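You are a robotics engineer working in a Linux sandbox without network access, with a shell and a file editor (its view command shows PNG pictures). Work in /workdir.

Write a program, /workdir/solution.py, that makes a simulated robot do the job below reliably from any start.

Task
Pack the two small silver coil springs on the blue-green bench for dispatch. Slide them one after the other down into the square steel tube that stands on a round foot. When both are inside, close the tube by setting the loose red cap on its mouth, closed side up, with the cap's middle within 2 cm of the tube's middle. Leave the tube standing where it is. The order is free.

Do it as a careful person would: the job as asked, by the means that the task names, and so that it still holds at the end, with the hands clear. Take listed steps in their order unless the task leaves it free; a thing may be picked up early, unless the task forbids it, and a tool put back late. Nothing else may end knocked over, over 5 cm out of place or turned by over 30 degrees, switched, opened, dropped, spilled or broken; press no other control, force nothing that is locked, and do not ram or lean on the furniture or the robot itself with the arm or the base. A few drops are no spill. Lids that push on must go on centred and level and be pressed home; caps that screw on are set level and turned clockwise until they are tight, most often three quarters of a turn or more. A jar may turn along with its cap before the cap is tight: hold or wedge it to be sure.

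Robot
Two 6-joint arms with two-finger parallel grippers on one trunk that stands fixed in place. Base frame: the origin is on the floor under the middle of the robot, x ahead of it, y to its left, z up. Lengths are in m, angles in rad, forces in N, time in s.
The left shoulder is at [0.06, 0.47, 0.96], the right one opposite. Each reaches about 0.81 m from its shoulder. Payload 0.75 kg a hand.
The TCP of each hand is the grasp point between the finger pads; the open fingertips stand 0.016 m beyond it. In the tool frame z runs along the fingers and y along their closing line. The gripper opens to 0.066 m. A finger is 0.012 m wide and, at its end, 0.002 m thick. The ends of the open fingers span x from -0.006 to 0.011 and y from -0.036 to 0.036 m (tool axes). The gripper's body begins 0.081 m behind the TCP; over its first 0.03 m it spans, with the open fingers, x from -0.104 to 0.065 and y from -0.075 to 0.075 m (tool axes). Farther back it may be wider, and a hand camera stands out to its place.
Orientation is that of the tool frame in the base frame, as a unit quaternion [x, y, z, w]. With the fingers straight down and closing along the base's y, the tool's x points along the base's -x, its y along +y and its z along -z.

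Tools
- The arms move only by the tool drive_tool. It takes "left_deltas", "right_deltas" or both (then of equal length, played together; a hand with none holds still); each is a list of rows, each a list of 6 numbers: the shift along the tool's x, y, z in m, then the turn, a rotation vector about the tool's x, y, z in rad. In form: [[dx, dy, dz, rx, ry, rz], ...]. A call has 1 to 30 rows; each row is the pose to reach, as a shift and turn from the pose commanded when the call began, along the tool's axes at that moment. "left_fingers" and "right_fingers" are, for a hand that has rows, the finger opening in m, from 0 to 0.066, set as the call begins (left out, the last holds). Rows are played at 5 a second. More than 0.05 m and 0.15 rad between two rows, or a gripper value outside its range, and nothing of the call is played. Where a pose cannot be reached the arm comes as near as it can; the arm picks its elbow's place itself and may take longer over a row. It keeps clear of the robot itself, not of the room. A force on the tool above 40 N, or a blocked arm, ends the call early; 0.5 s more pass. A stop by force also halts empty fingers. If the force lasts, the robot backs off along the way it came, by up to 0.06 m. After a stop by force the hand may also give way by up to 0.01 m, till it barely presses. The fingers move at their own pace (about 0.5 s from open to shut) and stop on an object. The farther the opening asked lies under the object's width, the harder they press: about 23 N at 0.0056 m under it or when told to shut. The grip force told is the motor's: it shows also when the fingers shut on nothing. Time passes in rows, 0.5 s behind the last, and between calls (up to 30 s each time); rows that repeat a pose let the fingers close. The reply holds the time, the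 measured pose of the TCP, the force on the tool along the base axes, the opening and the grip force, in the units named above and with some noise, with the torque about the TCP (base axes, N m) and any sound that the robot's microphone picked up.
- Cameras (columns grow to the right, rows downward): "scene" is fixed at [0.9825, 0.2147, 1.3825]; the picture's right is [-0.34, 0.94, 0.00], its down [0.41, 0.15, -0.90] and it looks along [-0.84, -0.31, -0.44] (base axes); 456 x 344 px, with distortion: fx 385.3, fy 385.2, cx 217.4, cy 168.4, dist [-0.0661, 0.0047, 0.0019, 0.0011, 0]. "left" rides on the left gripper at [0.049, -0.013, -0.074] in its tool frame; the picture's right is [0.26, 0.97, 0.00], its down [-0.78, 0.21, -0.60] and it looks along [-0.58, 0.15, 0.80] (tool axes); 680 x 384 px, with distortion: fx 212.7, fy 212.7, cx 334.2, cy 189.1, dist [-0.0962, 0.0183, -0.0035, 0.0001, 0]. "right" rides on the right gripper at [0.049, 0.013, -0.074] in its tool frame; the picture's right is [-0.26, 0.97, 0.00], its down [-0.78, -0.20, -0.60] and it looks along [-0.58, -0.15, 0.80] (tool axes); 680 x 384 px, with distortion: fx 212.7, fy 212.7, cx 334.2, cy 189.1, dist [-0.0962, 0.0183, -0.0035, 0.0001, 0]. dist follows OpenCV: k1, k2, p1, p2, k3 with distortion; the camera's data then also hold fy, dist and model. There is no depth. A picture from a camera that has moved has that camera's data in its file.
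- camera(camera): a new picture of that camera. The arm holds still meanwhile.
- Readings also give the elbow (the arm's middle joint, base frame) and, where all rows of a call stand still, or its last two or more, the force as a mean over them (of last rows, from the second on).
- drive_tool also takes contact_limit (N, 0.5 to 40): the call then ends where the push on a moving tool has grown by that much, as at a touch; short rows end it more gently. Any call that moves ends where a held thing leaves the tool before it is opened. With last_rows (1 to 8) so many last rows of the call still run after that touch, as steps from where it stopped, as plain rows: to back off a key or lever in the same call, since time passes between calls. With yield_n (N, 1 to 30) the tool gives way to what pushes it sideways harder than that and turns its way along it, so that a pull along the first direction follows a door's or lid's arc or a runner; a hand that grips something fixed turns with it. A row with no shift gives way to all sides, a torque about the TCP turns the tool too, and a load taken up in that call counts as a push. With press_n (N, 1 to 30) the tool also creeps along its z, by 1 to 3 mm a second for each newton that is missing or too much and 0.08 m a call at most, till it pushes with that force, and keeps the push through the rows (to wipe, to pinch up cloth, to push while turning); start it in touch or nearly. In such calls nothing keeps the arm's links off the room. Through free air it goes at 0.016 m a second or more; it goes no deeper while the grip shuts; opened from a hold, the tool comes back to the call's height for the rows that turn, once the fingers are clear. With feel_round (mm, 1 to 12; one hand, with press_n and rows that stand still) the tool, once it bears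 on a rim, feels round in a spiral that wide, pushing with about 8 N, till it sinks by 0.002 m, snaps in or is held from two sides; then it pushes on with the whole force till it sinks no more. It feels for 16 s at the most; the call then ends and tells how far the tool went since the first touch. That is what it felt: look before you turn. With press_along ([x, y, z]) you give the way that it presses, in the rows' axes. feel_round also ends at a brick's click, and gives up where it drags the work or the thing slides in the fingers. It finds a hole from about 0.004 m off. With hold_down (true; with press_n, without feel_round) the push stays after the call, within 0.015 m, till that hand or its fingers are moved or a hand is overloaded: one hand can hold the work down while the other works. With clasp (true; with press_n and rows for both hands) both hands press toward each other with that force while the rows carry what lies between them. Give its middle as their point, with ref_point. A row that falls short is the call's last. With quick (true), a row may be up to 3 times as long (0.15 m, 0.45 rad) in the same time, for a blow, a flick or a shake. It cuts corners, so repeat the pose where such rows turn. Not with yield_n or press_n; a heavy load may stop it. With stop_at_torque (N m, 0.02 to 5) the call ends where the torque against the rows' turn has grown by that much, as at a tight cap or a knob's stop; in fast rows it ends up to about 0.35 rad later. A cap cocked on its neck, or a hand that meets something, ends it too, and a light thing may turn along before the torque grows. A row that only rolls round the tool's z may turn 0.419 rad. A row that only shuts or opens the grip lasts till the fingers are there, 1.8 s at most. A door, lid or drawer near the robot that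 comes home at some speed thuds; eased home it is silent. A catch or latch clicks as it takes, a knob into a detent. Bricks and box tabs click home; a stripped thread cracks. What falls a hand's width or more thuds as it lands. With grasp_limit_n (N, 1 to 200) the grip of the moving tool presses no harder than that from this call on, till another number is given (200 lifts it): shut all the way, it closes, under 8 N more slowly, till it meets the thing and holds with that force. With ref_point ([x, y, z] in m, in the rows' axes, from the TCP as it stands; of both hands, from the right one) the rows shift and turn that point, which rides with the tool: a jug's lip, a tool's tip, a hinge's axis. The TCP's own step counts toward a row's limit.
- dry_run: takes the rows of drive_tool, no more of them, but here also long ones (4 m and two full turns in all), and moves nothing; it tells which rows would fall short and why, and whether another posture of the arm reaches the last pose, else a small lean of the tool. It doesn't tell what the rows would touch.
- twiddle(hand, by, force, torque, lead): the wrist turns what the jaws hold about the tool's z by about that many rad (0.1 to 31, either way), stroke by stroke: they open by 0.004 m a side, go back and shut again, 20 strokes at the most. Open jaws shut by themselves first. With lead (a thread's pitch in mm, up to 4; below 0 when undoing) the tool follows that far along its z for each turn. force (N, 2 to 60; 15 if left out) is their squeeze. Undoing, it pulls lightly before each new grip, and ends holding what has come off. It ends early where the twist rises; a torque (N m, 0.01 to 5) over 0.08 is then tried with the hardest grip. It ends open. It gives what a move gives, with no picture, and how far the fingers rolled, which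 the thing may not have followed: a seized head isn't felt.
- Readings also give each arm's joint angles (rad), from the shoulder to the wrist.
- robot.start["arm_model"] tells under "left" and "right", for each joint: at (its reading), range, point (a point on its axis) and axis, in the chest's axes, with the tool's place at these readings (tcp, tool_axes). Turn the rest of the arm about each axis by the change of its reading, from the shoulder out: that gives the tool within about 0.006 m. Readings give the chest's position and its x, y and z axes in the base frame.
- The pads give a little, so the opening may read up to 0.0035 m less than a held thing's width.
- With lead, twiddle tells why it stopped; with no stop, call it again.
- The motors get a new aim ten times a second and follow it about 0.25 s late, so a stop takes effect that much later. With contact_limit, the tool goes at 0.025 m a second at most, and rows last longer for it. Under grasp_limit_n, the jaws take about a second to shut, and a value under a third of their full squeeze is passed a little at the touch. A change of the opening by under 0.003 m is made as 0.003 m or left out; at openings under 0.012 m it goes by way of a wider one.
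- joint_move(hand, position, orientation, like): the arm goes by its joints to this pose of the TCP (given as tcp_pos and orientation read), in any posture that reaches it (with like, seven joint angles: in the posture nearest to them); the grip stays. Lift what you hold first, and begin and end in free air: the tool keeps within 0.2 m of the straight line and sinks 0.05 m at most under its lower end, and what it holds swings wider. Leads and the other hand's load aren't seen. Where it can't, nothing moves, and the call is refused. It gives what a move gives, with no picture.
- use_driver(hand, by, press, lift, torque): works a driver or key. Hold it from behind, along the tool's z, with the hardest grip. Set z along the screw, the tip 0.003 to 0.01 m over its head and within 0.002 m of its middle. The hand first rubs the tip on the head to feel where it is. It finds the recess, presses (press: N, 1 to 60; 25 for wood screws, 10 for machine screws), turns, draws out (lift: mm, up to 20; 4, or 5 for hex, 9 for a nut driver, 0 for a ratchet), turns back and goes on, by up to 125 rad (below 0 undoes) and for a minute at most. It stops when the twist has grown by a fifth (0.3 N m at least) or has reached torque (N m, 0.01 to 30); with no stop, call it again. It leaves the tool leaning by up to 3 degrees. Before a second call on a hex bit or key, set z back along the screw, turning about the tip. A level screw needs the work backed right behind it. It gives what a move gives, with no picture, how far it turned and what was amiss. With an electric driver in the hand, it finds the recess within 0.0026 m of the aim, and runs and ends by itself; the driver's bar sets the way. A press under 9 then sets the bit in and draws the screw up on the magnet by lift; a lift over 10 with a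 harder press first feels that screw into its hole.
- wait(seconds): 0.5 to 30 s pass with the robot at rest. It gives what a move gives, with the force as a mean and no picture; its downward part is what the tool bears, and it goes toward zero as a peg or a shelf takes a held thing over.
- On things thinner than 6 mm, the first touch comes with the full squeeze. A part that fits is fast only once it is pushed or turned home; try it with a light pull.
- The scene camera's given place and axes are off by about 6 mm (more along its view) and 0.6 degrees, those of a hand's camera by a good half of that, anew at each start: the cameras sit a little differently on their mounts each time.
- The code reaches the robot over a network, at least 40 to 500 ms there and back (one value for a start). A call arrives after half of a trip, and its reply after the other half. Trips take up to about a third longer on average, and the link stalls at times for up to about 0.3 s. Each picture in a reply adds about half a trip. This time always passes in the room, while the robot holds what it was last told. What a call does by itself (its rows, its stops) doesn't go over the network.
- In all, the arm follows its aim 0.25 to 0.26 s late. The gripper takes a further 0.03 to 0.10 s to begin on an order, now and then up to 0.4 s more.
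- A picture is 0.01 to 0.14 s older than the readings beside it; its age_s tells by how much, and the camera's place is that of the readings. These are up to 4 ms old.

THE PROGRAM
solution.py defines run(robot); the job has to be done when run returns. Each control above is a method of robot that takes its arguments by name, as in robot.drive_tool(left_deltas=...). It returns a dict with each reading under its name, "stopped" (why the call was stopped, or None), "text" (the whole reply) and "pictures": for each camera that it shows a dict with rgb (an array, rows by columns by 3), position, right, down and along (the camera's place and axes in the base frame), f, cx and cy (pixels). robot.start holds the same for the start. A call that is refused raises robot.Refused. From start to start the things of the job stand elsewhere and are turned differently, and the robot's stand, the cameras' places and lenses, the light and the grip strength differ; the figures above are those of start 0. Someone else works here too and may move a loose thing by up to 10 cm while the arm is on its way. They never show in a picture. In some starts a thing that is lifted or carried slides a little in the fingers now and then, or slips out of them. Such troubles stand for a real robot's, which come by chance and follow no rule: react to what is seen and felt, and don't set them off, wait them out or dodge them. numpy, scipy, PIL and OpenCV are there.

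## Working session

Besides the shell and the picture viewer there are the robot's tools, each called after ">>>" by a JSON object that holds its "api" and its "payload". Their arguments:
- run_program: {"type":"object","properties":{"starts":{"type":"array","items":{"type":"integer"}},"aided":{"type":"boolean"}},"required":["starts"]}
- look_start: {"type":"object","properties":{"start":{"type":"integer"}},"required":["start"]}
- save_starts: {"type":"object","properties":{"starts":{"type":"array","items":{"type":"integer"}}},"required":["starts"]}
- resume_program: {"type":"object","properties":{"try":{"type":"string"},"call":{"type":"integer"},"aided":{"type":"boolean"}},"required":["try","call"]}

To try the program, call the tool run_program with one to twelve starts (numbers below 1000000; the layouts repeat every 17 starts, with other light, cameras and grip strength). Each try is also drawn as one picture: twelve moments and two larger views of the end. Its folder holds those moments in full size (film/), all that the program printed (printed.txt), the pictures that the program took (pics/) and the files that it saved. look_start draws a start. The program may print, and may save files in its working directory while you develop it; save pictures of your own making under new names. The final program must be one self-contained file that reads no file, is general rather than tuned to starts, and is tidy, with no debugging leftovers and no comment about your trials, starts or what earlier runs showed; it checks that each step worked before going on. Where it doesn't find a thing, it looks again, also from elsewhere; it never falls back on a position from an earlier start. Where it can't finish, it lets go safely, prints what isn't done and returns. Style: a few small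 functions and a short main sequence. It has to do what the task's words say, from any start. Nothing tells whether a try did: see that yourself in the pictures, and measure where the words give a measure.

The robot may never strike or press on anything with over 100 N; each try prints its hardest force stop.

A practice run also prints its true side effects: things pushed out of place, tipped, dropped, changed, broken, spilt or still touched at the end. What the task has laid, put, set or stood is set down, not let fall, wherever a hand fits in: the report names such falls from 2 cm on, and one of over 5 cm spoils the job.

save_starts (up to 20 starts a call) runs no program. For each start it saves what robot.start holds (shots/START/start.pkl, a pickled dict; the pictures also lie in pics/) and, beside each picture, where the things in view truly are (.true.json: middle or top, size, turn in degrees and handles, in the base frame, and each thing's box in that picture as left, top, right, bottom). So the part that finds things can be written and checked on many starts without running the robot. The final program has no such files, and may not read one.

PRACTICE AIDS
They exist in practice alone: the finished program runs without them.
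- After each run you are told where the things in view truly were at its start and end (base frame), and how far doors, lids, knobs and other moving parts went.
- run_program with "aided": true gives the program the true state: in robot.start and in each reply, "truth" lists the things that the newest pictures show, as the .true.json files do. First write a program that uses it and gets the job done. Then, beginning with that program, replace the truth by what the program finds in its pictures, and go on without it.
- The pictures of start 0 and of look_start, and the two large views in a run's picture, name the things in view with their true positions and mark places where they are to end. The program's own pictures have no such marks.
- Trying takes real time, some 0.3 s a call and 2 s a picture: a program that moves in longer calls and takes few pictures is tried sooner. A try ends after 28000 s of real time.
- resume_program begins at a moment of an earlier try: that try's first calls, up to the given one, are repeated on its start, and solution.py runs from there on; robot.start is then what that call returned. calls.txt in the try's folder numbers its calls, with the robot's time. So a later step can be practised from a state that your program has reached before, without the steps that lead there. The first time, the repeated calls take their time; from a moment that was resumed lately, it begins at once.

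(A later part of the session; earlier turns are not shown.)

```bash
cd /workdir && sed -n 330,840p dev/main.py
```

```text
    axis, t = unit(near - far), np.arange(32) * np.pi / 16
    pixels = view.pixels(np.concatenate([ring(near, axis, radius), ring(far, axis, radius)], 1))
    return np.take_along_axis(pixels, (pixels @ [np.cos(t), np.sin(t)]).argmax(1)[..., None], 1)


def see_through(view, near, far):
    """The outlines of what shows through springs between these ends, and how wide they are, from 0 to 1."""
    axis, eye = unit(near - far), view.camera()[0]
    gain = (((eye - far) * axis).sum(1) / ((eye - near) * axis).sum(1))[:, None].clip(0.5, 2)
    middle = eye + (near - eye) * gain
    spokes = ring(far, axis, BORE) - middle[:, None]
    spokes *= np.minimum(1, BORE * gain / np.linalg.norm(spokes, axis=2))[..., None]
    width = (1 + gain[:, 0] - np.linalg.norm(middle - far, axis=1) / BORE) / 1.2
    return view.pixels(middle[:, None] + spokes), width.clip(0, 1)


def contrast(layer, polygons, reach, cuts=2, scale=0.5):
    """How much higher the layer is just outside each polygon than just inside it, from -1 to 1."""
    side = np.roll(polygons, -1, 1) - polygons
    length = np.linalg.norm(side, axis=2) + 1e-9
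    out = side[..., ::-1] * [1, -1] / length[..., None]
    out *= reach * np.sign((out * (polygons - polygons.mean(1, keepdims=True))).sum((1, 2)))[:, None, None]
    edge = polygons[:, :, None] + side[:, :, None] * ((np.arange(cuts) + 0.5) / cuts)[:, None]
    step = np.nan_to_num(sample(layer, edge + out[:, :, None]) - sample(layer, edge - out[:, :, None]))
    return (np.tanh(step / scale).mean(2) * length).sum(1) / length.sum(1)


def search(score, guesses, spread):
    """The best parameters near the guesses and their score, by ever narrower sampling."""
    rng, found = np.random.default_rng(0), []
    for i, mean in enumerate(guesses):
        cov = np.diag(np.square(spread))
        for reach in np.maximum(np.geomspace(6 if i % 2 else 3, 0.4, 18), 1.0):
            x = np.vstack([mean, rng.multivariate_normal(mean, cov, 250)])
            best = x[np.argsort(-score(x, reach))[:25]]
            cov, mean = 0.35 * cov + 0.65 * (best - mean).T @ (best - mean) / len(best), best.mean(0)
        found.append((mean, score(mean[None], 1.5)[0]))
    return max(found, key=lambda f: f[1])


def outline_score(view, thing, reach):
    if thing.kind is CAP:
        return -contrast(view.red, silhouette(view, top(thing), bottom(thing), CAP.radius), reach, scale=0.7)
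    near, far = top(thing) - 0.002 * thing.axis, bottom(thing) + 0.002 * thing.axis
    bore, width = see_through(view, near, far)
    return (contrast(view.teal, silhouette(view, near, far, SPRING.radius), reach, 3)
            - 0.7 * width * (contrast(view.teal, bore, reach, 1) + 0.3))


def fit_outline(view, guess, doubt, lean_doubt):
    """How well the thing's outline can be made to fit near the guess, and the thing so placed."""
    spread = np.array([doubt, doubt, min(doubt, 0.007), lean_doubt, lean_doubt])
    across = ring(np.zeros((1, 3)), guess.axis, 1, 4)[0, :2]

    def placed(x):
        return Thing(guess.kind, guess.centre + x[..., :3], unit(guess.axis + x[..., 3:] @ across))

    def score(x, reach):
        return outline_score(view, placed(x), reach) - 0.007 * np.square(x / spread)[:, 2:].sum(1)
    x, fit = search(score, [np.zeros(5)] * 4, spread)
    return fit, placed(x)


def measure(view, guess, doubt, lean_doubt=0.03, other_guesses=()):
    """The thing as this view shows it, within about `doubt` of the guess or else of one of the others."""
    fits = [fit_outline(view, guess, doubt, lean_doubt)]
    if fits[0][0] < 0.6:
        fits += [fit_outline(view, other, doubt, 0.08) for other in other_guesses]
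    fit, thing = max(fits, key=lambda f: f[0])
    if fit < (0.36 if guess.kind is SPRING else 0.5):
        raise Trouble(f"the {guess.kind.name} is not where it was expected")
    return thing


def measure_tube(view, mouth, doubt, lean_doubt, least=0.35):
    """The middle of the tube's mouth and the tube's axis."""
    spread = np.array([doubt, doubt, min(doubt, 0.007), 0.3, lean_doubt, lean_doubt])

    def axes(x):
        return unit(np.c_[x[:, 4:], np.ones(len(x))])

    def score(x, reach):
        inner, outer = (view.pixels(ring(x[:, :3], axes(x), half * 2**0.5, 4, x[:, 3])) for half in (0.016, 0.020))
        foot = view.pixels(ring(x[:, :3] - 0.118 * axes(x), axes(x), 0.0445))
        return (contrast(view.light, inner, reach, 10, 0.4) + 0.5 * contrast(view.teal, outer, reach, 10)
                + 0.5 * contrast(view.teal, foot, reach)
                - 0.003 * np.square((x - np.r_[mouth, 0, 0, 0]) / spread)[:, [2, 4, 5]].sum(1))
    x, fit = search(score, [np.r_[mouth, yaw, 0, 0] for yaw in np.arange(6) * np.pi / 12], spread)
    if fit < least:
        raise Trouble("the tube's open mouth is not where it was expected")
    return x[:3], axes(x[None])[0]


def measure_fingertips(arm, view):
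    """Correct the camera's place on the hand from where it sees the open fingertips."""
    def score(x, reach):
        tips = [(FINGERTIP * [1, s, 1] + arm.mount_error - x[:, None]) @ arm.rot.as_matrix().T for s in (-1, 1)]
        return (sum(contrast(arm.backdrop, view.pixels(arm.pos + tip), reach, 8) for tip in tips)
                - 0.004 * np.square(x / 0.004).sum(1))
    error = search(score, [np.zeros(3)] * 4, [0.004] * 3)[0]
    arm.correct(shift=arm.rot.apply(arm.mount_error - error))
    arm.mount_error = error


def mouth_is_clear(view, mouth):
    """Nothing shines in the mouth."""
    inside = [sample(view.light, view.pixels(ring(mouth[None], UP, r, 48))) for r in np.arange(2, 14) / 1000]
    return np.percentile(inside, 93) < 0.78 * np.median(view.light[view.teal > 0.6])


def tube_is_full(view, mouth):
    """A coil shows at the depth where the upper of two springs ends."""
    centres = mouth + np.array(list(product(np.arange(-3, 4), np.arange(-3, 4), [-28]))) / 1000
    inner, coil, outer = (sample(np.log(view.light + 0.04), view.pixels(ring(centres, UP, r, 36)))
                          for r in (0.009, 0.0122, 0.0154))
    return np.clip(coil - np.maximum(inner, outer), -0.05, 0.4).mean(1).max() > 0.08


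def coil_is_unmoved(before, after, held):
    """The held spring's upper coil looks the same in two views."""
    spring = after.arm.in_room(held)
    coil = ring((top(spring) - 0.003 * spring.axis)[None], spring.axis, np.arange(10, 14)[:, None, None] / 1000, 72)
    return np.corrcoef([sample(view.light, after.pixels(coil)).ravel() for view in (before, after)])[0, 1] > 0.5


def spots(views, layer, height, inner, outer, scale):
    """A map of how much each place looks like a round spot that is lower in the layer than its surround."""
    maps = []
    for view in views:
        flat = cv2.GaussianBlur(view.from_above(layer(view), height), (5, 5), 1.2)
        steps = [np.subtract(*(np.roll(flat, np.round(r / CELL * toward(t)[:2]).astype(int), (0, 1))
                               for r in (outer, inner))) for t in np.arange(16) * np.pi / 8]
        maps.append(ndimage.maximum_filter(np.tanh(np.nan_to_num(steps) / scale).mean(0), 7))
    return cv2.GaussianBlur(np.sort(maps, 0)[-2:].mean(0), (0, 0), 2)


def peaks(scores, least):
    cells = np.argwhere((scores == ndimage.maximum_filter(scores, 21)) & (scores > least))
    return [GRID[i, j] for i, j in sorted(cells, key=lambda c: -scores[tuple(c)])]


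def distance_to(point):
    return np.linalg.norm(GRID - point[:2], axis=2)


def depth_in(mask):
    return ndimage.distance_transform_edt(mask) * CELL


def find_tube(views, last_seen):
    """The middle of the tube's mouth: a dark spot over a round foot that fits the tube's outlines."""
    foot = spots(views, lambda v: v.teal, BENCH + 0.008, 0.037, 0.053, 0.4)
    mouth = spots(views, lambda v: np.sqrt(v.light), MOUTH, 0.009, 0.020, 0.2)
    places = peaks(ndimage.maximum_filter(foot, 9) + mouth, 0.45)[:5]
    for place, view in product(places if last_seen is None else [last_seen] + places, views):
        with suppress(Trouble):
            return measure_tube(view, at_height(place, MOUTH), 0.012, 0.05, least=0.65)[0]
    raise Trouble("the tube was not found")


def map_bench(views, mouth):
    """Maps of how far each place is from the end of the bare bench and from tall clutter."""
    second, best = np.sort([np.nan_to_num(v.from_above(v.teal, BENCH)) for v in views], 0)[-2:]
    wide = np.uint8(depth_in(best > 0.5) > 0.02)
    bench = depth_in(cv2.fillConvexPoly(wide, cv2.convexHull(cv2.findNonZero(wide)), 1) == 0) < 0.02
    bare = bench & ((best > 0.65) | (second > 0.4))
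    covered = bench & ~bare & (distance_to(mouth) > 0.05)
    return depth_in(bare), depth_in(depth_in(covered) < 0.026) - 0.030


def find_things(views, scene):
    """Note the cap and the springs on the bench, the nearer spring last."""
    red = spots(views, lambda v: -v.red, BENCH + 0.015, 0.008, 0.034, 0.5) * (scene.clutter > 0)
    scene.caps = [Thing(CAP, at_height(p, BENCH + CAP.height / 2), UP) for p in peaks(red, 0.6)[:1]]
    small = spots(views, lambda v: v.teal + np.minimum(2 * v.red, 0.8), BENCH + 0.02, 0.008, 0.029, 0.4)
    small *= (scene.clutter > 0.005) & (distance_to(scene.mouth) > 0.05)
    places = [p for p in peaks(small, 0.66) if all(np.linalg.norm(p - cap.centre[:2]) > 0.038 for cap in scene.caps)]
    places = sorted(places[:1 if scene.packed else 2], key=lambda p: -p[0])
    scene.springs = [Thing(SPRING, at_height(p, BENCH + SPRING.height / 2), UP) for p in places]
    scene.none_left = not places


# ---------------------------------------------------------------- looking around

def hand_to_see(arm, rot, offset, target, height):
    """Where the hand, at this height, sees the target in line with a point at this offset from itself."""
    eye = rot.apply(arm.mount + arm.mount_error)
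    ray = offset - eye
    return at_height(target - eye + ray * (height + eye[2] - target[2]) / ray[2], height)


def sight_tube(arm, scene, rot):
    """Measure the mouth from two stands on the way to it, and by it how the hand is truly tilted and turned."""
    edge = rot.apply(top(arm.held)) + arm.held.kind.radius * ahead(rot) if arm.held else np.zeros(3)
    hang = -rot.apply(bottom(arm.held))[2] if arm.held else 0.035

    def look_from(mouth, before, height):
        pos = hand_to_see(arm, rot, edge, mouth - before * ahead(rot), mouth[2] + hang + height)
        arm.move(arm.within_reach(pos, rot, FULL_STRETCH), rot, 0.015)
        return arm.look().without_hand()
    view = look_from(scene.mouth, 0.06, 0.025)
    try:
        mouth, axis = measure_tube(view, scene.mouth, 0.010, 0.03, least=0.55)
    except Trouble:
        scene.mouth = at_height(find_tube([view], None), MOUTH)
        raise
    first, first_sight = arm.pos, uprighting(axis).apply(mouth - arm.pos)
    arm.correct(uprighting(axis))
    view = look_from(first + first_sight, 0.012, 0.014)
    sight = measure_tube(view, first + first_sight, 0.003, 0.005)[0] - arm.pos
    went, shown = level(arm.pos - first), level(first_sight - sight)
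    if np.linalg.norm(went - shown) > 0.008:
        raise Trouble("two looks at the tube disagree")
    turn = Rot.from_rotvec(UP * np.arctan2(np.cross(shown, went)[2], max(shown @ went, 0.04**2)))
    arm.correct(turn)
    return arm.pos + turn.apply(sight), view


def survey(arms, scene, attempt):
    """Look over the bench with both hands, in another order and from other places at each attempt."""
    views, aside = [], 0.04 * min(attempt, 1) * toward(2.4 * attempt)
    for arm in arms[::-1] if attempt % 2 else arms:
        first = not views
        for i, pos in enumerate(LOOKOUTS[arm.side] + aside):
            rot = arm.facing(pos, 0.4, PLUMB_PITCH)
            (arm.move if i else arm.swing_to)(arm.within_reach(pos, rot), rot)
            views.append(arm.look().without_hand())
        if first:
            scene.mouth = find_tube(views, scene.mouth)
        rots = [arm.facing(scene.mouth, 0.4, pitch) for pitch in (PLUMB_PITCH, 0.75, 0.87)]
        mouth, view = sight_tube(arm, scene, min(rots, key=lambda rot: arm.strain(scene.mouth + 0.03 * UP, rot)))
        if first:
            scene.mouth, scene.full = at_height(mouth, MOUTH), tube_is_full(view, mouth)
        arm.correct(shift=scene.mouth - mouth)
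        rot = arm.facing(scene.mouth, 0.4, PLUMB_PITCH)
        arm.move(arm.within_reach(scene.mouth + 0.12 * UP, rot), rot)
        views.append(arm.look().without_hand())
        arm.park()
    scene.bare, scene.clutter = map_bench(views, scene.mouth)
    find_things(views, scene)


# ---------------------------------------------------------------- planning

def clearance(scene, pos, rot):
    """The gap between each part of the open hand and what stands around it."""
    centres = pos + rot.apply(HAND_SPHERES[:, :3])
    posts = [(scene.mouth, 0.028), (at_height(scene.mouth, BENCH + 0.01), 0.045)]
    posts += [(top(thing), thing.kind.radius) for thing in scene.springs + scene.caps]
    sides = [np.linalg.norm(level(centres - head), axis=1) - radius for head, radius in posts]
    sides.append(ndimage.map_coordinates(scene.clutter, (centres[:, :2] - GRID[0, 0]).T / CELL, order=1, mode="nearest"))
    above = centres[:, 2] - np.array([head[2] for head, _ in posts] + [CLUTTER_TOP])[:, None]
    gaps = np.hypot(np.maximum(sides, 0), np.maximum(above, 0)).min(0)
    return np.minimum(gaps, np.where(HAND_SPHERES[:, 2] < 0, centres[:, 2] - BENCH, 1)) - HAND_SPHERES[:, 3]


def comfort(arm, scene, pos, rot):
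    """How well the open hand comes down to this pose: with much room and little strain. Minus infinity if not."""
    if not arm.reaches(pos, rot):
        return -np.inf
    way = [pos, pos + 0.03 * UP] + [arm.within_reach(pos + h * UP, rot) for h in (0.07, 0.1, 0.13)]
    gaps = np.min([clearance(scene, p, rot) for p in way], 0).clip(max=0.03)
    return gaps.min() + 0.3 * gaps.mean() - 0.8 * arm.strain(pos, rot) if gaps.min() > 0.002 else -np.inf


def best_of(plans, task):
    worth, *plan = max(plans, key=lambda p: p[0], default=[-np.inf])
    if worth == -np.inf:
        raise Trouble(f"there is no room to {task}")
    return plan


def as_gripped(thing, rot):
    """The thing upright, or lying along the fingers with its top toward the hand."""
    return thing._replace(axis=-ahead(rot) if lies(thing) else UP)


def grasp_point(thing, rot):
    thing = as_gripped(thing, rot)
    return top(thing) - thing.kind.grip_depth * thing.axis - 0.003 * ahead(rot) + 0.006 * lies(thing) * UP


def ways_to_tube(arm, scene, pitch, side):
    """Strain and orientation of each way to reach over the mouth at this pitch."""
    over = scene.mouth + 0.045 * UP
    rots = [arm.facing(scene.mouth, side * swing, pitch) for swing in (0.4, 0.3, 0.22)]
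    return [(-arm.strain(over, rot), rot) for rot in rots if 0.25 < pitch < 1.0 and arm.reaches(over, rot)]


def plan_grasp(arms, scene, thing):
    """The arm and the orientation that take the thing most easily, if possible in a grip that reaches the tube."""
    plans, swings = [], np.radians([s * a for s in (-1, 1) for a in (15, 22, 30, 40, 50, 60, 70, 80, 90)])
    for arm, pitch, swing in product(arms, np.radians(np.arange(20, 56, 3)), swings):
        rot = arm.facing(thing.centre, swing, pitch)
        if lies(thing):
            askew = np.arccos(abs(ahead(rot) @ thing.axis))
            extra = -0.1 * askew - 0.1 * abs(pitch - 0.77) if askew < 0.4 else -np.inf
        else:
            ease = max((e for e, _ in ways_to_tube(arm, scene, pitch, np.sign(swing))), default=-0.05)
            extra = 0.8 * ease - 0.03 * abs(pitch - PLUMB_PITCH) - 0.003 * abs(swing)
        plans.append((comfort(arm, scene, grasp_point(thing, rot), rot) + extra, arm, rot))
    return best_of(plans, f"take the {thing.kind.name}")


def plan_carry(arm, scene):
    """The orientation that has the held thing upright over the mouth."""
    pitch = np.arctan2(arm.held.axis[0], -arm.held.axis[2])
    rot, = best_of(ways_to_tube(arm, scene, pitch, arm.roll_side()), "reach the tube in this grip")
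    return uprighting(rot.apply(arm.held.axis)) * rot


def plan_setting_down(arm, scene):
    """The pose that stands the held thing on a free spot of the bench, handy for both arms."""
    room = np.min([scene.bare, scene.clutter - 0.02, distance_to(scene.mouth) - 0.07]
                  + [distance_to(thing.centre) - 0.03 for thing in scene.springs + scene.caps], 0)
    handy = 0.5 * room.clip(max=0.06) - 0.15 * np.hypot(GRID[..., 0] - 0.06, np.abs(GRID[..., 1]) + 0.47)
    cells = sorted(12 * np.argwhere(room[::12, ::12] > 0.03), key=lambda c: -handy[tuple(c)])[:40]
    upright, plans = uprighting(arm.rot.apply(arm.held.axis)) * arm.rot, []
    for yaw, tilt in product(np.arange(18) * np.pi / 9, (0, -0.15, 0.15)):
        rot = Rot.from_rotvec(yaw * UP) * upright * Rot.from_rotvec([0, tilt, 0])
        for i, j in cells:
            pos = at_height(GRID[i, j], BENCH + 0.003) - rot.apply(bottom(arm.held))
            plans.append((comfort(arm, scene, pos, rot) + handy[i, j] - 0.15 * abs(tilt), pos, rot))
    return best_of(plans, f"set down the {arm.held.kind.name}")


# ---------------------------------------------------------------- handling

def inspect(arms, scene, thing):
    """Bring the best hand over the thing and see how it stands or lies; gives that arm, its orientation and the thing."""
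    arm, rot = plan_grasp(arms, scene, thing)
    for other in arms:
        (other.rise(TRAVEL) if other is arm else other.park())
    arm.swing_to(at_height(thing.centre, TRAVEL), rot)
    arm.move(arm.within_reach(at_height(thing.centre, CARRY - 0.02), rot), rot)
    view = arm.look()
    measure_fingertips(arm, view)
    lying = [Thing(SPRING, at_height(thing.centre, BENCH + SPRING.radius), toward(t)) for t in np.arange(6) * np.pi / 6]
    found = measure(view, thing, 0.012, other_guesses=lying if thing.kind is SPRING else [])
    if np.linalg.norm(level(found.centre - thing.centre)) > 0.03:
        raise Trouble(f"the {thing.kind.name} has been moved")
    return inspect(arms, scene, found) if lies(found) and not lies(thing) else (arm, rot, found)


def pick(arms, scene, thing):
    """Take the thing by its upper end; gives the arm that holds it."""
    arm, rot, thing = inspect(arms, scene, thing)
    arm.move(arm.within_reach(grasp_point(thing, rot) + 0.07 * UP, rot), rot)
    thing = measure(arm.look(), thing, 0.005)
    for height in (0.03, 0.0):
        arm.move(grasp_point(thing, rot) + height * UP, rot, 0.012)
        thing = measure(arm.look(), thing, 0.003)
    for _ in range(3):
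        if np.linalg.norm(grasp_point(thing, rot) - arm.pos) > 0.002:
            arm.nudge(grasp_point(thing, rot) - arm.pos)
    arm.held = arm.in_hand(as_gripped(thing, arm.rot))
    arm.grip(0.0, thing.kind.squeeze)
    if not arm.holds():
        raise Trouble(f"the {thing.kind.name} is not between the fingers")
    return arm


def measure_held(arm, scene):
    """Measure how the thing sits in the fingers, against bare bench near the tube; gives the view."""
    worth = np.minimum(scene.bare, 0.06) - 0.15 * distance_to(scene.mouth)
    spot = at_height(GRID[np.unravel_index(worth.argmax(), worth.shape)], BENCH)
    rot, held = plan_carry(arm, scene), arm.held
    arm.rise(CARRY)
    arm.move(arm.within_reach(hand_to_see(arm, rot, rot.apply(top(held)), spot, CARRY), rot), rot)
    turns = [Rot.from_rotvec([0, t, 0]) for t in (-0.7, -0.35, 0.35, 0.7, 1.05) if held.kind is SPRING]
    pivoted = [arm.in_room(Thing(SPRING, turn.apply(held.centre), turn.apply(held.axis))) for turn in turns]
    view = arm.look()
    arm.held = arm.in_hand(measure(view, arm.in_room(held), 0.004, held.kind.lean_doubt, pivoted))
    return view


def height_over(arm, mouth):
    return bottom(arm.in_room(arm.held))[2] - mouth[2]


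def hover_over_mouth(arm, scene, aside):
    """Bring the held thing's lower end just above the mouth; gives the mouth."""
    lean = Rot.from_rotvec(0.02 * unit(np.cross(scene.mouth - arm.shoulder, UP)))  # letting it down turns it back
    mouth, _ = sight_tube(arm, scene, lean * plan_carry(arm, scene))
    goal = mouth + aside + 0.010 * UP
    arm.move(arm.pos + goal - bottom(arm.in_room(arm.held)), step=0.012)
    for _ in range(12):
        miss = goal - bottom(arm.in_room(arm.held))
        if np.linalg.norm(level(miss)) < arm.held.kind.tolerance and abs(miss[2]) < 0.004:
            break
        arm.nudge(miss, bottom(arm.held))
    return mouth


def release(arm):
    """Open a little, see that the fingers have come free, and draw them off upward."""
    kind = arm.held.kind
    for _ in range(3):
        arm.grip(2 * kind.radius + 0.011)
        if arm.gap > 2 * kind.radius + 0.007:
            arm.held = None
            arm.lift(0.04)
            arm.grip(OPEN)
            return
        arm.grip(0.0, kind.squeeze)
        arm.lift(0.006)
    raise Trouble("the fingers do not open")


def slide_in(arm, scene, aside):
    """Let the held spring into the mouth as far as the fingertips allow, and let it slide down."""
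    spring_view = measure_held(arm, scene)
    held, mouth = arm.held, hover_over_mouth(arm, scene, aside)
    if not coil_is_unmoved(spring_view, arm.look(), held):
        raise Trouble("the spring has slid in the fingers")
    fingertips = arm.pos + arm.rot.apply([-0.004, 0, 0.016])
    arm.lift(-min(height_over(arm, mouth) + 0.012, fingertips[2] - mouth[2] - 0.007))
    if height_over(arm, mouth) > -0.0045 or not coil_is_unmoved(spring_view, arm.look(), held):
        raise Trouble("the spring has met the rim")
    pose = arm.pos, arm.rot
    release(arm)
    view = arm.look()
    mouth = measure_tube(view, mouth, 0.003, 0.04, least=0)[0]
    if not mouth_is_clear(view, mouth):
        arm.move(*pose, step=0.01)
        arm.held = held
        arm.grip(0.0, SPRING.squeeze)
        raise Trouble("the spring has not gone down the tube")
    scene.packed, scene.full = scene.packed + 1, tube_is_full(view, mouth)


def seat_cap(arm, scene, aside):
    """Set the held cap on the mouth and see that it has stayed there."""
    measure_held(arm, scene)
    mouth = hover_over_mouth(arm, scene, aside)
    arm.lift(-height_over(arm, mouth) - 0.004)
    if height_over(arm, mouth) > 0.010:
        raise Trouble("the cap does not come down to the mouth")
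    release(arm)
    cap = measure(arm.look(), Thing(CAP, mouth + CAP.height / 2 * UP, UP), 0.004)
    if np.linalg.norm(bottom(cap) - mouth) > 0.015:
        raise Trouble("the cap is not on the middle of the mouth")
    scene.closed = True


def deliver(arm, scene, step):
    """Try the step with the held thing, from slightly different places, while the grip lasts and suits."""
    for attempt in range(6):
        rot = plan_carry(arm, scene)
        aside = 0.0012 * min(attempt, 1) * Rot.from_rotvec(2.4 * (attempt - 1) * UP).apply(-ahead(rot))
        try:
            return step(arm, scene, aside)
        except Trouble as trouble:
            if attempt == 5 or not arm.holds():
                raise
            print("Trying again:", trouble)


def free_hands(arms, scene):
    """Stand what a hand still holds on the bench, then open both hands and draw them back."""
    for arm in sorted(arms, key=lambda arm: arm.held is None):
        if arm.holds():
            arm.rise(TRAVEL)
            pos, rot = plan_setting_down(arm, scene)
            arm.swing_to(at_height(pos, TRAVEL), rot)
            arm.move(arm.within_reach(pos + 0.07 * UP, rot), rot)
            for height in (0.03, 0.0):
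                arm.move(pos + height * UP, rot, 0.01)
            release(arm)
        arm.held = None
        if arm.gap < OPEN - 0.002:
            arm.lift(0.02)
            arm.grip(OPEN)
        arm.park()


# ---------------------------------------------------------------- the job

def springs_are_in(scene):
    """Two of three signs agree: two were let in, the tube looks full, none was left on the bench."""
    return sum([scene.packed >= 2, scene.full, scene.none_left]) >= 2


def pack(arms, scene):
    while not springs_are_in(scene):
        if not scene.springs:
            raise Trouble("a spring was not found")
        deliver(pick(arms, scene, scene.springs.pop()), scene, slide_in)
    if not scene.caps:
        raise Trouble("the cap was not found")
    deliver(pick(arms, scene, scene.caps.pop()), scene, seat_cap)


def run(robot):
    arms = [Arm(robot, "right"), Arm(robot, "left")]
    scene = SimpleNamespace(mouth=None, packed=0, full=False, none_left=False, closed=False)
    for attempt in range(8):
        try:
            free_hands(arms, scene)
            survey(arms, scene, attempt)
            pack(arms, scene)
            break
        except (Trouble, robot.Refused) as trouble:
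            print("Looking again:", trouble)
    for _ in range(2):
        with suppress(Trouble, robot.Refused):
            free_hands(arms, scene)
    if not scene.closed:
        print("Not done: the cap is not on the tube, and", scene.packed, "of 2 springs were seen to go in.")
```

```bash
cd /workdir && cat dev/foot.py dev/mk.sh dev/ed.py dev/sm.py dev/calls.py dev/rp.py dev/h2.py dev/h3.py
```

```text
# ======== dev only
import pickle, sys, traceback, builtins
np.set_printoptions(precision=1, suppress=True, linewidth=200)
LOG=[]; STATE={'n':0}
def note(*a): LOG.append(('note',' '.join(map(str,a))))
class Proxy:
    def __init__(s,r): s.r=r; s.start=r.start; s.Refused=r.Refused
    def __getattr__(s,n):
        def call(**kw):
            rep=getattr(s.r,n)(**kw); STATE['n']+=1
            if rep.get('truth'): STATE['truth']=rep['truth']
            if n!='camera': LOG.append(('call',n,kw,{k:v for k,v in rep.items() if k not in('pictures','truth')}))
            if rep['stopped']: note('STOP',STATE['n'],rep['stopped'][:90])
            snd=[l for l in rep['text'].split('\n') if 'sound' in l.lower() or 'microph' in l.lower()]
            if snd: note('SOUND',STATE['n'],snd)
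            return rep
        return call
def true(name): return [t for t in STATE.get('truth',[]) if name in t['name'] and 'size' in t]
def plain(x): return (x.kind.name,x.centre,x.axis) if isinstance(x,Thing) else None if x is None else np.array(x)
_look=Arm.look
def look(arm):
    v=_look(arm); f=sys._getframe(1); tag=f.f_code.co_name
    loc={k:plain(x) for k,x in f.f_locals.items() if k in('mouth','thing')}
    LOG.append(('view',tag,arm.side,v.picture,dict(gap=arm.gap,shift=arm.shift.copy(),offset=arm.offset.copy(),mount_error=arm.mount_error.copy(),q=arm.q.copy(),held=plain(arm.held)),STATE.get('truth'),STATE['n'],loc))
    if tag in('slide_in','seat_cap') and true('pot'):
        m=np.array(true('pot')[0]['centre'])+0.06*UP; s=''
        for t in true('spring')+true('lid'):
            d=(np.array(t['centre'])-m)*1000
            if np.hypot(*d[:2])<30 and (d[2]>-20 or not arm.held): s+=' %s %s tilt %s'%(t['name'][-6:],d,t.get('tilt'))
        note('   TRUE',STATE['n'],tag,s,'tube',m[:2]*1000)
    return v
Arm.look=look
_search=search
def search(*a,**k):
    x,s=_search(*a,**k); f=sys._getframe(1); g=f.f_back
    while g.f_code.co_name in('measure','<listcomp>'): g=g.f_back
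    note('  fit',STATE['n'],g.f_code.co_name,f.f_code.co_name,'%.2f'%s,x[:3]*1000,np.degrees(x[3:])); return x,s
def print(*a): note('PRINT',STATE['n'],*a); builtins.print(STATE['n'],*[str(x)[:70] for x in a])
_run=run
def run(robot):
    LOG.append(('start',{k:v for k,v in robot.start.items()}))
    try: _run(Proxy(robot))
    except Exception as e: note(traceback.format_exc()); print('FAIL',STATE['n'],repr(e))
    pickle.dump(LOG,open('log.pkl','wb'))
_ft=find_things
def find_things(views,s):
    _ft(views,s); LOG.append(('scene',STATE['n'],s.mouth,[t.centre for t in s.springs],[t.centre for t in s.caps])); note('scene',STATE['n'],s.mouth*1000,[t.centre[:2]*1000 for t in s.springs+s.caps],'full',s.full,'packed',s.packed)
_pg=plan_grasp
def plan_grasp(arms,scene,thing):
    a,r=_pg(arms,scene,thing); p=grasp_point(thing,r)
    note('plan',thing.kind.name,a.side,'pitch %.0f q5 %.2f stretch %.3f gap %.0f'%(np.degrees(np.arccos(-r.apply(UP)[2])),a.joints(p,r)[5],a.stretch(p,r),1000*clearance(scene,p,r).min()),'full',scene.full); return a,r
_ps=plan_setting_down
def plan_setting_down(a,scene):
    p,r=_ps(a,scene)
    note('plan down',p*1000,'pitch %.0f q5 %.2f stretch %.3f gap %.0f'%(np.degrees(np.arccos(-r.apply(UP)[2])),a.joints(p,r)[5],a.stretch(p,r),1000*clearance(scene,p,r).min())); return p,r
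cd /workdir; cat dev/main.py dev/foot.py $1 > solution.py; python3 -c "import solution"
import re
def sub(old,new,path='/workdir/dev/main.py'):
    s=open(path).read(); assert s.count(old)==1,(s.count(old),old); open(path,'w').write(s.replace(old,new))
def fn(name,new,path='/workdir/dev/main.py'):
    """replace a top-level def/class"""
    s=open(path).read(); m=re.search(r'^(def|class) '+name+r'\b.*?(?=^\S|\Z)',s,re.S|re.M); assert m,name
    new=new.strip('\n'); open(path,'w').write((s[:m.start()]+(new+'\n\n\n' if new else '')+s[m.end():]).rstrip('\n')+'\n')
import sys,pickle,glob,re
for r in sys.argv[2:]:
  for d in sorted(glob.glob(f'/workdir/runs/{r}'),key=lambda d:(d.split('_start')[0],int(d.split('start')[-1]))):
    print('==',d.split('/')[-1])
    for e in pickle.load(open(d+'/log.pkl','rb')):
        if e[0]=='note' and re.search(sys.argv[1],e[1]): print(re.sub(r' +',' ',e[1])[-300:])
import sys,pickle,numpy as np
def calls(run):
    log=pickle.load(open(f'/workdir/runs/{run}/log.pkl','rb')); n=0; out={}
    for e in log:
        if e[0]=='call': n+=1; out[n]=e
        if e[0]=='view': n+=1; assert n==e[6]
    return out
if __name__=='__main__':
    C=calls(sys.argv[1]); np.set_printoptions(precision=1,suppress=True,linewidth=200)
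    for n in range(int(sys.argv[2]),int(sys.argv[3])+1):
        if n not in C: continue
        _,name,kw,r=C[n]; s=kw.get('hand') or ('left' if 'left_deltas' in kw else 'right')
        print(n,name[:5],s[0],'t %.1f'%r['t'],'rows',len(kw.get(s+'_deltas',[])),kw.get(s+'_fingers',''),np.array(r[s+'_tcp_pos'])*1000,'F',np.array(r[s+'_force']),'gap %.1f'%(1000*r[s+'_finger_gap']),r[s+'_grip_force'],(r['stopped'] or '')[:40],[l for l in r['text'].split('\n') if 'sound' in l.lower()])
import sys,pickle,time,glob; sys.path[:0]=['/workdir/dev']
import main; from main import *; from mont import montage,lab
np.set_printoptions(precision=1,suppress=True,linewidth=200)
def thing(x): return Thing(SPRING if x[0]=='spring' else CAP,x[1],x[2]) if isinstance(x,tuple) else x
def load(run):
    log=pickle.load(open(f'/workdir/runs/{run}/log.pkl','rb')); rb=SimpleNamespace(start=log[0][1]); V=[]
    for e in log:
        if e[0]=='view':
            a=Arm(rb,e[2]); s=e[4]; a.gap=s['gap']; a.shift=s['shift']; a.offset=s['offset']; a.mount_error=s['mount_error']; a.q=s['q']; a.pos,a.rot=a.pose(a.q)
            a.held=thing(s.get('held'))
            v=View(a,e[3]); v.tag=e[1]; v.truth=e[5]; v.n=e[6]; v.loc={k:thing(x) for k,x in e[7].items()} if len(e)>7 else {}; V.append(v)
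    return V,log
def true(truth,n): return [np.array(t['centre']) for t in truth if n in t['name'] and 'size' in t]
def crop(v,centre=(334,170),half=70,scale=2,polys=(),text=None):
    c=np.round(centre); im=cv2.getRectSubPix(np.ascontiguousarray(v.picture['rgb'][:,:,::-1]),(2*half+1,2*half+1),tuple(map(float,c)))
    im=cv2.resize(im,None,fx=scale,fy=scale,interpolation=cv2.INTER_CUBIC)
    for p in polys:
        q=(((p.reshape(-1,2)-c+half+0.5)*scale-0.5)*16).astype(np.int32)
        if len(q)<8: cv2.polylines(im,[q],True,(0,255,0),1,cv2.LINE_AA,4)
        else:
            for k in q: cv2.circle(im,tuple(map(int,k)),10,(0,255,255),-1,cv2.LINE_AA,4)
    return lab(im,text if text is not None else f'{v.n} {v.tag}')
def notes(run,key=''):
    for e in pickle.load(open(f'/workdir/runs/{run}/log.pkl','rb')):
        if e[0]=='note' and key in e[1]: print(e[1])
def surveys(run):
    """(views, scene entry) for each whole survey"""
    V,log=load(run)
    for e in log:
        if e[0]=='scene':
            S=[v.without_hand() for v in V if v.tag=='survey' and v.n<=e[1]][-8:]
            last={v.arm.side:v.arm for v in S}
            for v in S: v.arm=last[v.arm.side]
            yield S,e
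def cell(p): return tuple(int(x) for x in ((p[:2]-GRID[0,0])/CELL)[::-1])
from rp import *
V,log=load(sys.argv[1]); ns=eval(sys.argv[2])
montage([crop(v,(334,170),int(sys.argv[3]) if len(sys.argv)>3 else 80,2) for v in V if v.n in ns],4)
from rp import *
import os
rows=[]
for d in sorted(sum([glob.glob('/workdir/runs/'+g) for g in sys.argv[1:]],[])):
    r=os.path.basename(d); V,log=load(r)
    for i,v in enumerate(V):
        if v.tag=='lower' and v.loc['held'].kind is SPRING and V[i-1].tag!='lower':
            s='%s %3d %s'%(r[9:],v.n,v.arm.side[0]); row=[]
            for w in (v,V[i+1]):
                a=w.arm; f=ahead(a.rot); B=np.array([f,np.cross(UP,f),UP]); h=in_room(a,w.loc['held']); m=w.loc['mouth']
                pred=B@(h.top-0.02*h.axis-m)*1000
                if not true(w.truth,'pot'): break
                tm=true(w.truth,'pot')[0]+0.06*UP; sp=[p for p in true(w.truth,'spring') if np.linalg.norm(p-tm)<0.04]
                if not sp: break
                tr=B@(sp[0]-tm)*1000
                s+=' | pred %5.1f %5.1f %5.1f err %5.1f %5.1f %5.1f'%(*pred,*(tr-pred))+' lean %4.1f %4.1f'%tuple(np.degrees(B@h.axis)[:2]); row+=[*pred,*(tr-pred)]
            tip=(a.pos+a.rot.apply([-0.004,0,0.016])-m)[2]*1000
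            print(s,'tip %.1f'%tip,'pitch %.0f'%np.degrees(np.arccos(-a.rot.apply(UP)[2])))
            if len(row)==12: rows.append(row+[a.sign])
R=np.array(rows); print(R.mean(0),R.std(0))
for s in (-1,1): print(s,R[R[:,-1]==s].mean(0),R[R[:,-1]==s].std(0))
```

```bash
cd /workdir && sh dev/mk.sh && wc -l solution.py
```

```text
895 solution.py
```

>>> {"api": "run_program", "payload": {"starts": [114,113,4,8], "aided": true}}

```text
start 114: the program ran to its end; ended at 202 s after 118 calls; force stops 0; side effects: none; picture: runs/011_start114/film.png
truly, at the start (base frame, m): medium coil spring middle [0.375, 0.128, 0.87], turned -129.0 degrees; rod pot middle [0.42, -0.062, 0.91], turned 35.0 degrees; medium coil spring middle [0.576, -0.063, 0.87], turned -89.0 degrees; lid middle [0.48, 0.04, 0.861], turned 0.0 degrees; empty small spool middle [0.505, 0.23, 0.9], turned -134.0 degrees
truly, at the end (base frame, m): rod pot middle [0.42, -0.062, 0.91], turned 35.0 degrees; lid middle [0.421, -0.062, 0.981], turned -7.0 degrees; small wire spool middle [0.47, 0.505, 1.027], turned 102.0 degrees; empty small spool middle [0.505, 0.23, 0.9], turned -134.0 degrees
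truly, parts that move: hand winder supply pin turns from 0 (shut) to 360 (open) degrees: 0 at the start, 0 to 0 on the way, 0 at the end; hand winder reset button slides from 0 (shut) to 4 (open) mm: -0 at the start, -0 to -0 on the way, -0 at the end; hand winder crank handle turns from 0 (shut) to 360 (open) degrees: 0 at the start, 0 to 0 on the way, 0 at the end; setter bench shims drawer slides from 0 (shut) to 392 (open) mm: 0 at the start, 0 to 0 on the way, 0 at the end

start 113: the program ran to its end; ended at 318 s after 185 calls; force stops 0; side effects: none; picture: runs/011_start113/film.png
truly, at the start (base frame, m): medium coil spring middle [0.347, 0.176, 0.87], turned -92.0 degrees; rod pot middle [0.313, 0.003, 0.91], turned -80.0 degrees; medium coil spring middle [0.499, -0.006, 0.87], turned -35.0 degrees; lid middle [0.43, 0.04, 0.861], turned 0.0 degrees; empty small spool middle [0.455, 0.23, 0.9], turned -134.0 degrees; small wire spool middle [0.42, 0.505, 1.027], turned 102.0 degrees; hand winder supply pin middle [0.42, 0.505, 0.963], turned to 0.0 degrees (shut 0.0, open 360.0); empty small spool middle [0.57, 0.23, 0.9], turned -167.0 degrees; hand winder reset button middle [0.55, 0.405, 0.91], slid to -0.0 (shut 0.0, open 0.004)
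truly, at the end (base frame, m): medium coil spring middle [0.314, 0.001, 0.884], turned -73.0 degrees; rod pot middle [0.314, 0.003, 0.91], turned -81.0 degrees; medium coil spring middle [0.313, 0.003, 0.924], turned -78.0 degrees; lid middle [0.313, 0.004, 0.981], turned -20.0 degrees; small wire spool middle [0.42, 0.505, 1.027], turned 102.0 degrees; hand winder supply pin middle [0.42, 0.505, 0.963], turned to 0.0 degrees (shut 0.0, open 360.0); empty small spool middle [0.455, 0.23, 0.9], turned -134.0 degrees; hand winder reset button middle [0.55, 0.405, 0.91], slid to -0.0 (shut 0.0, open 0.004); empty small spool middle [0.57, 0.23, 0.9], turned -167.0 degrees; hand winder take-up pin middle [0.62, 0.505, 0.964], turned to 0.0 degrees (shut 0.0, open 360.0)
truly, parts that move: hand winder supply pin turns from 0 (shut) to 360 (open) degrees: 0 at the start, 0 to 0 on the way, 0 at the end; hand winder reset button slides from 0 (shut) to 4 (open) mm: -0 at the start, -0 to -0 on the way, -0 at the end; hand winder take-up pin turns from 0 (shut) to 360 (open) degrees: 0 at the start, 0 to 0 on the way, 0 at the end; hand winder crank handle turns from 0 (shut) to 360 (open) degrees: 0 at the start, 0 to 0 on the way, 0 at the end
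85 Trying again: the spring has met the rim
88 Trying again: there is no room to reach the tube in this grip
88 Looking again: there is no room to reach the tube in this grip

start 4: the program ran to its end; ended at 205 s after 119 calls; force stops 0; side effects: none; picture: runs/011_start4/film.png
truly, at the start (base frame, m): medium coil spring middle [0.469, 0.071, 0.87], turned -156.0 degrees; rod pot middle [0.47, -0.104, 0.91], turned -114.0 degrees; medium coil spring middle [0.563, -0.051, 0.87], turned 101.0 degrees; lid middle [0.48, -0.01, 0.861], turned 0.0 degrees; empty small spool middle [0.505, 0.18, 0.9], turned -134.0 degrees; small wire spool middle [0.47, 0.455, 1.027], turned 102.0 degrees; empty small spool middle [0.62, 0.18, 0.9], turned -167.0 degrees
truly, at the end (base frame, m): medium coil spring middle [0.467, -0.105, 0.884], turned 172.0 degrees; rod pot middle [0.47, -0.104, 0.91], turned -114.0 degrees; medium coil spring middle [0.471, -0.105, 0.924], turned 122.0 degrees; lid middle [0.471, -0.107, 0.981], turned 20.0 degrees; small wire spool middle [0.47, 0.455, 1.027], turned 102.0 degrees; hand winder supply pin middle [0.47, 0.455, 0.963], turned to 0.0 degrees (shut 0.0, open 360.0); empty small spool middle [0.505, 0.18, 0.9], turned -134.0 degrees; hand winder reset button middle [0.6, 0.355, 0.91], slid to -0.0 (shut 0.0, open 0.004)
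truly, parts that move: hand winder supply pin turns from 0 (shut) to 360 (open) degrees: 0 at the start, 0 to 0 on the way, 0 at the end; hand winder reset button slides from 0 (shut) to 4 (open) mm: -0 at the start, -0 to -0 on the way, -0 at the end; hand winder crank handle turns from 0 (shut) to 360 (open) degrees: 0 at the start, 0 to 0 on the way, 0 at the end; hand winder take-up pin turns from 0 (shut) to 360 (open) degrees: 0 at the start, 0 to 0 on the way, 0 at the end; setter bench shims drawer slides from 0 (shut) to 392 (open) mm: 0 at the start, 0 to 0 on the way, 0 at the end

start 8: the program ran to its end; ended at 178 s after 119 calls; force stops 0; side effects: none; picture: runs/011_start8/film.png
truly, at the start (base frame, m): medium coil spring middle [0.477, 0.121, 0.87], turned -140.0 degrees; rod pot middle [0.374, -0.02, 0.91], turned -13.0 degrees; medium coil spring middle [0.637, -0.042, 0.87], turned 12.0 degrees; lid middle [0.48, 0.04, 0.861], turned 0.0 degrees; empty small spool middle [0.505, 0.23, 0.9], turned -134.0 degrees; small wire spool middle [0.47, 0.505, 1.027], turned 102.0 degrees; empty small spool middle [0.62, 0.23, 0.9], turned -167.0 degrees; hand winder supply pin middle [0.47, 0.505, 0.963], turned to 0.0 degrees (shut 0.0, open 360.0); hand winder reset button middle [0.6, 0.405, 0.91], slid to -0.0 (shut 0.0, open 0.004)
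truly, at the end (base frame, m): rod pot middle [0.374, -0.02, 0.91], turned -13.0 degrees; lid middle [0.374, -0.02, 0.981], turned -20.0 degrees; small wire spool middle [0.47, 0.505, 1.027], turned 102.0 degrees; hand winder supply pin middle [0.47, 0.505, 0.963], turned to 0.0 degrees (shut 0.0, open 360.0); empty small spool middle [0.505, 0.23, 0.9], turned -134.0 degrees; hand winder reset button middle [0.6, 0.405, 0.91], slid to -0.0 (shut 0.0, open 0.004)
truly, parts that move: hand winder supply pin turns from 0 (shut) to 360 (open) degrees: 0 at the start, 0 to 0 on the way, 0 at the end; hand winder reset button slides from 0 (shut) to 4 (open) mm: -0 at the start, -0 to -0 on the way, -0 at the end; hand winder crank handle turns from 0 (shut) to 360 (open) degrees: 0 at the start, 0 to 0 on the way, 0 at the end; hand winder take-up pin turns from 0 (shut) to 360 (open) degrees: 0 at the start, 0 to 0 on the way, 0 at the end; setter bench shims drawer slides from 0 (shut) to 392 (open) mm: 0 at the start, 0 to 0 on the way, 0 at the end
```

```bash
cd /workdir && python3 dev/sm.py 'TRUE|plan|scene|STOP|SOUND|PRINT|Trace' '011_*'; ls runs/011_start114
```

```text
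== 011_start4
scene 28 [ 470.6 -103.3 970. ] [array([562., -52.]), array([470., 72.]), array([476., -14.])] full False packed 0
plan spring right pitch 41 q5 -2.59 stretch 0.555 gap 27 full False
 TRUE 52 slide_in spring [ 0. -1. 29.] tilt 2 tube [ 470. -104.]
 TRUE 54 slide_in spring [1. 0. 4.] tilt 1 tube [ 470. -104.]
 TRUE 58 slide_in spring [ 1. -1. -86.] tilt 0 tube [ 470. -104.]
plan spring left pitch 53 q5 -2.41 stretch 0.569 gap 8 full False
 TRUE 83 slide_in spring [ 0. 2. 33.] tilt 3 tube [ 470. -104.]
 TRUE 85 slide_in spring [0. 1. 7.] tilt 2 tube [ 470. -104.]
 TRUE 89 slide_in spring [ -3. -1. -86.] tilt 0 spring [ 1. -1. -46.] tilt 0 tube [ 470. -104.]
plan cap right pitch 41 q5 -1.70 stretch 0.542 gap 3 full True
 TRUE 116 seat_cap spring [ -3. -1. -86.] tilt 0 spring [ 1. -1. -46.] tilt 0 lid [ 1. -3. 11.] tilt 0 tube [ 470. -104.]
== 011_start8
scene 28 [372.3 -25.6 970. ] [array([628., -48.]), array([474., 116.]), array([478., 32.])] full False packed 0
plan spring left pitch 35 q5 1.56 stretch 0.498 gap 20 full False
 TRUE 50 slide_in spring [ 0. 1. 33.] tilt 2 tube [374. -20.]
 TRUE 52 slide_in spring [-1. -1. 10.] tilt 1 tube [374. -20.]
 TRUE 56 slide_in spring [ 1. 1. -86.] tilt 0 tube [374. -20.]
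plan spring right pitch 44 q5 2.62 stretch 0.580 gap 31 full False
 TRUE 82 slide_in spring [ 0. 0. 29.] tilt 2 tube [374. -20.]
 TRUE 84 slide_in spring [1. 1. 5.] tilt 0 tube [374. -20.]
 TRUE 88 slide_in spring [ 0. 2. -86.] tilt 0 spring [ 0. 0. -46.] tilt 0 tube [374. -20.]
plan cap left pitch 35 q5 -2.54 stretch 0.491 gap 28 full True
 TRUE 116 seat_cap spring [ 0. 2. -86.] tilt 0 spring [ 0. 0. -46.] tilt 0 lid [ 0. 0. 11.] tilt 0 tube [374. -20.]
== 011_start113
scene 28 [313.5 0.6 970. ] [array([500., -6.]), array([346., 176.]), array([432., 38.])] full False packed 0
plan spring left pitch 35 q5 2.14 stretch 0.306 gap 30 full False
 TRUE 52 slide_in spring [ 1. 1. 27.] tilt 1 tube [313. 3.]
 TRUE 54 slide_in spring [ 1. -1. 7.] tilt 2 tube [313. 3.]
 TRUE 58 slide_in spring [ 0. 0. -86.] tilt 0 tube [313. 4.]
plan spring left pitch 35 q5 -2.65 stretch 0.535 gap 33 full False
 TRUE 84 slide_in spring [ 0. -1. 27.] tilt 3 tube [313. 4.]
PRINT 85 Trying again: the spring has met the rim
PRINT 88 Trying again: there is no room to reach the tube in this grip
PRINT 88 Looking again: there is no room to reach the tube in this grip
plan down [319.7 129.5 887.6] pitch 9 q5 -2.48 stretch 0.412 gap 37
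scene 125 [316.1 0.4 970. ] [array([322., 130.]), array([438., 36.])] full False packed 1
plan spring left pitch 35 q5 -2.18 stretch 0.323 gap 34 full False
 TRUE 146 slide_in spring [-3. 0. 26.] tilt 3 tube [314. 3.]
 TRUE 148 slide_in spring [-2. -1. 5.] tilt 1 tube [314. 3.]
 TRUE 152 slide_in spring [ 0. -2. -86.] tilt 0 spring [ -1. 0. -46.] tilt 0 tube [314. 3.]
plan cap right pitch 38 q5 1.82 stretch 0.560 gap 27 full True
 TRUE 182 seat_cap spring [ 0. -2. -86.] tilt 0 spring [ -1. 0. -46.] tilt 0 lid [-1. 1. 11.] tilt 0 tube [314. 3.]
== 011_start114
scene 28 [420.4 -69.2 970. ] [array([572., -76.]), array([384., 114.]), array([482., 22.])] full False packed 0
plan spring right pitch 38 q5 -2.65 stretch 0.552 gap 40 full False
 TRUE 53 slide_in spring [-1. -2. 30.] tilt 2 tube [420. -62.]
 TRUE 55 slide_in spring [ 0. -1. 10.] tilt 1 tube [420. -62.]
 TRUE 59 slide_in spring [ 1. -2. -86.] tilt 0 tube [420. -62.]
plan spring right pitch 35 q5 2.27 stretch 0.553 gap 35 full False
 TRUE 82 slide_in spring [ 0. -1. 28.] tilt 3 tube [420. -62.]
 TRUE 84 slide_in spring [0. 0. 5.] tilt 1 tube [420. -62.]
 TRUE 88 slide_in spring [ 0. -1. -86.] tilt 0 spring [ 2. 0. -46.] tilt 0 tube [420. -62.]
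plan cap left pitch 38 q5 -2.46 stretch 0.494 gap 26 full True
 TRUE 115 seat_cap spring [ 0. -1. -86.] tilt 0 spring [ 2. 0. -46.] tilt 0 lid [ 1. 0. 11.] tilt 0 tube [420. -62.]
calls.txt
film
film.png
log.pkl
pics
printed.txt
solution.py
```

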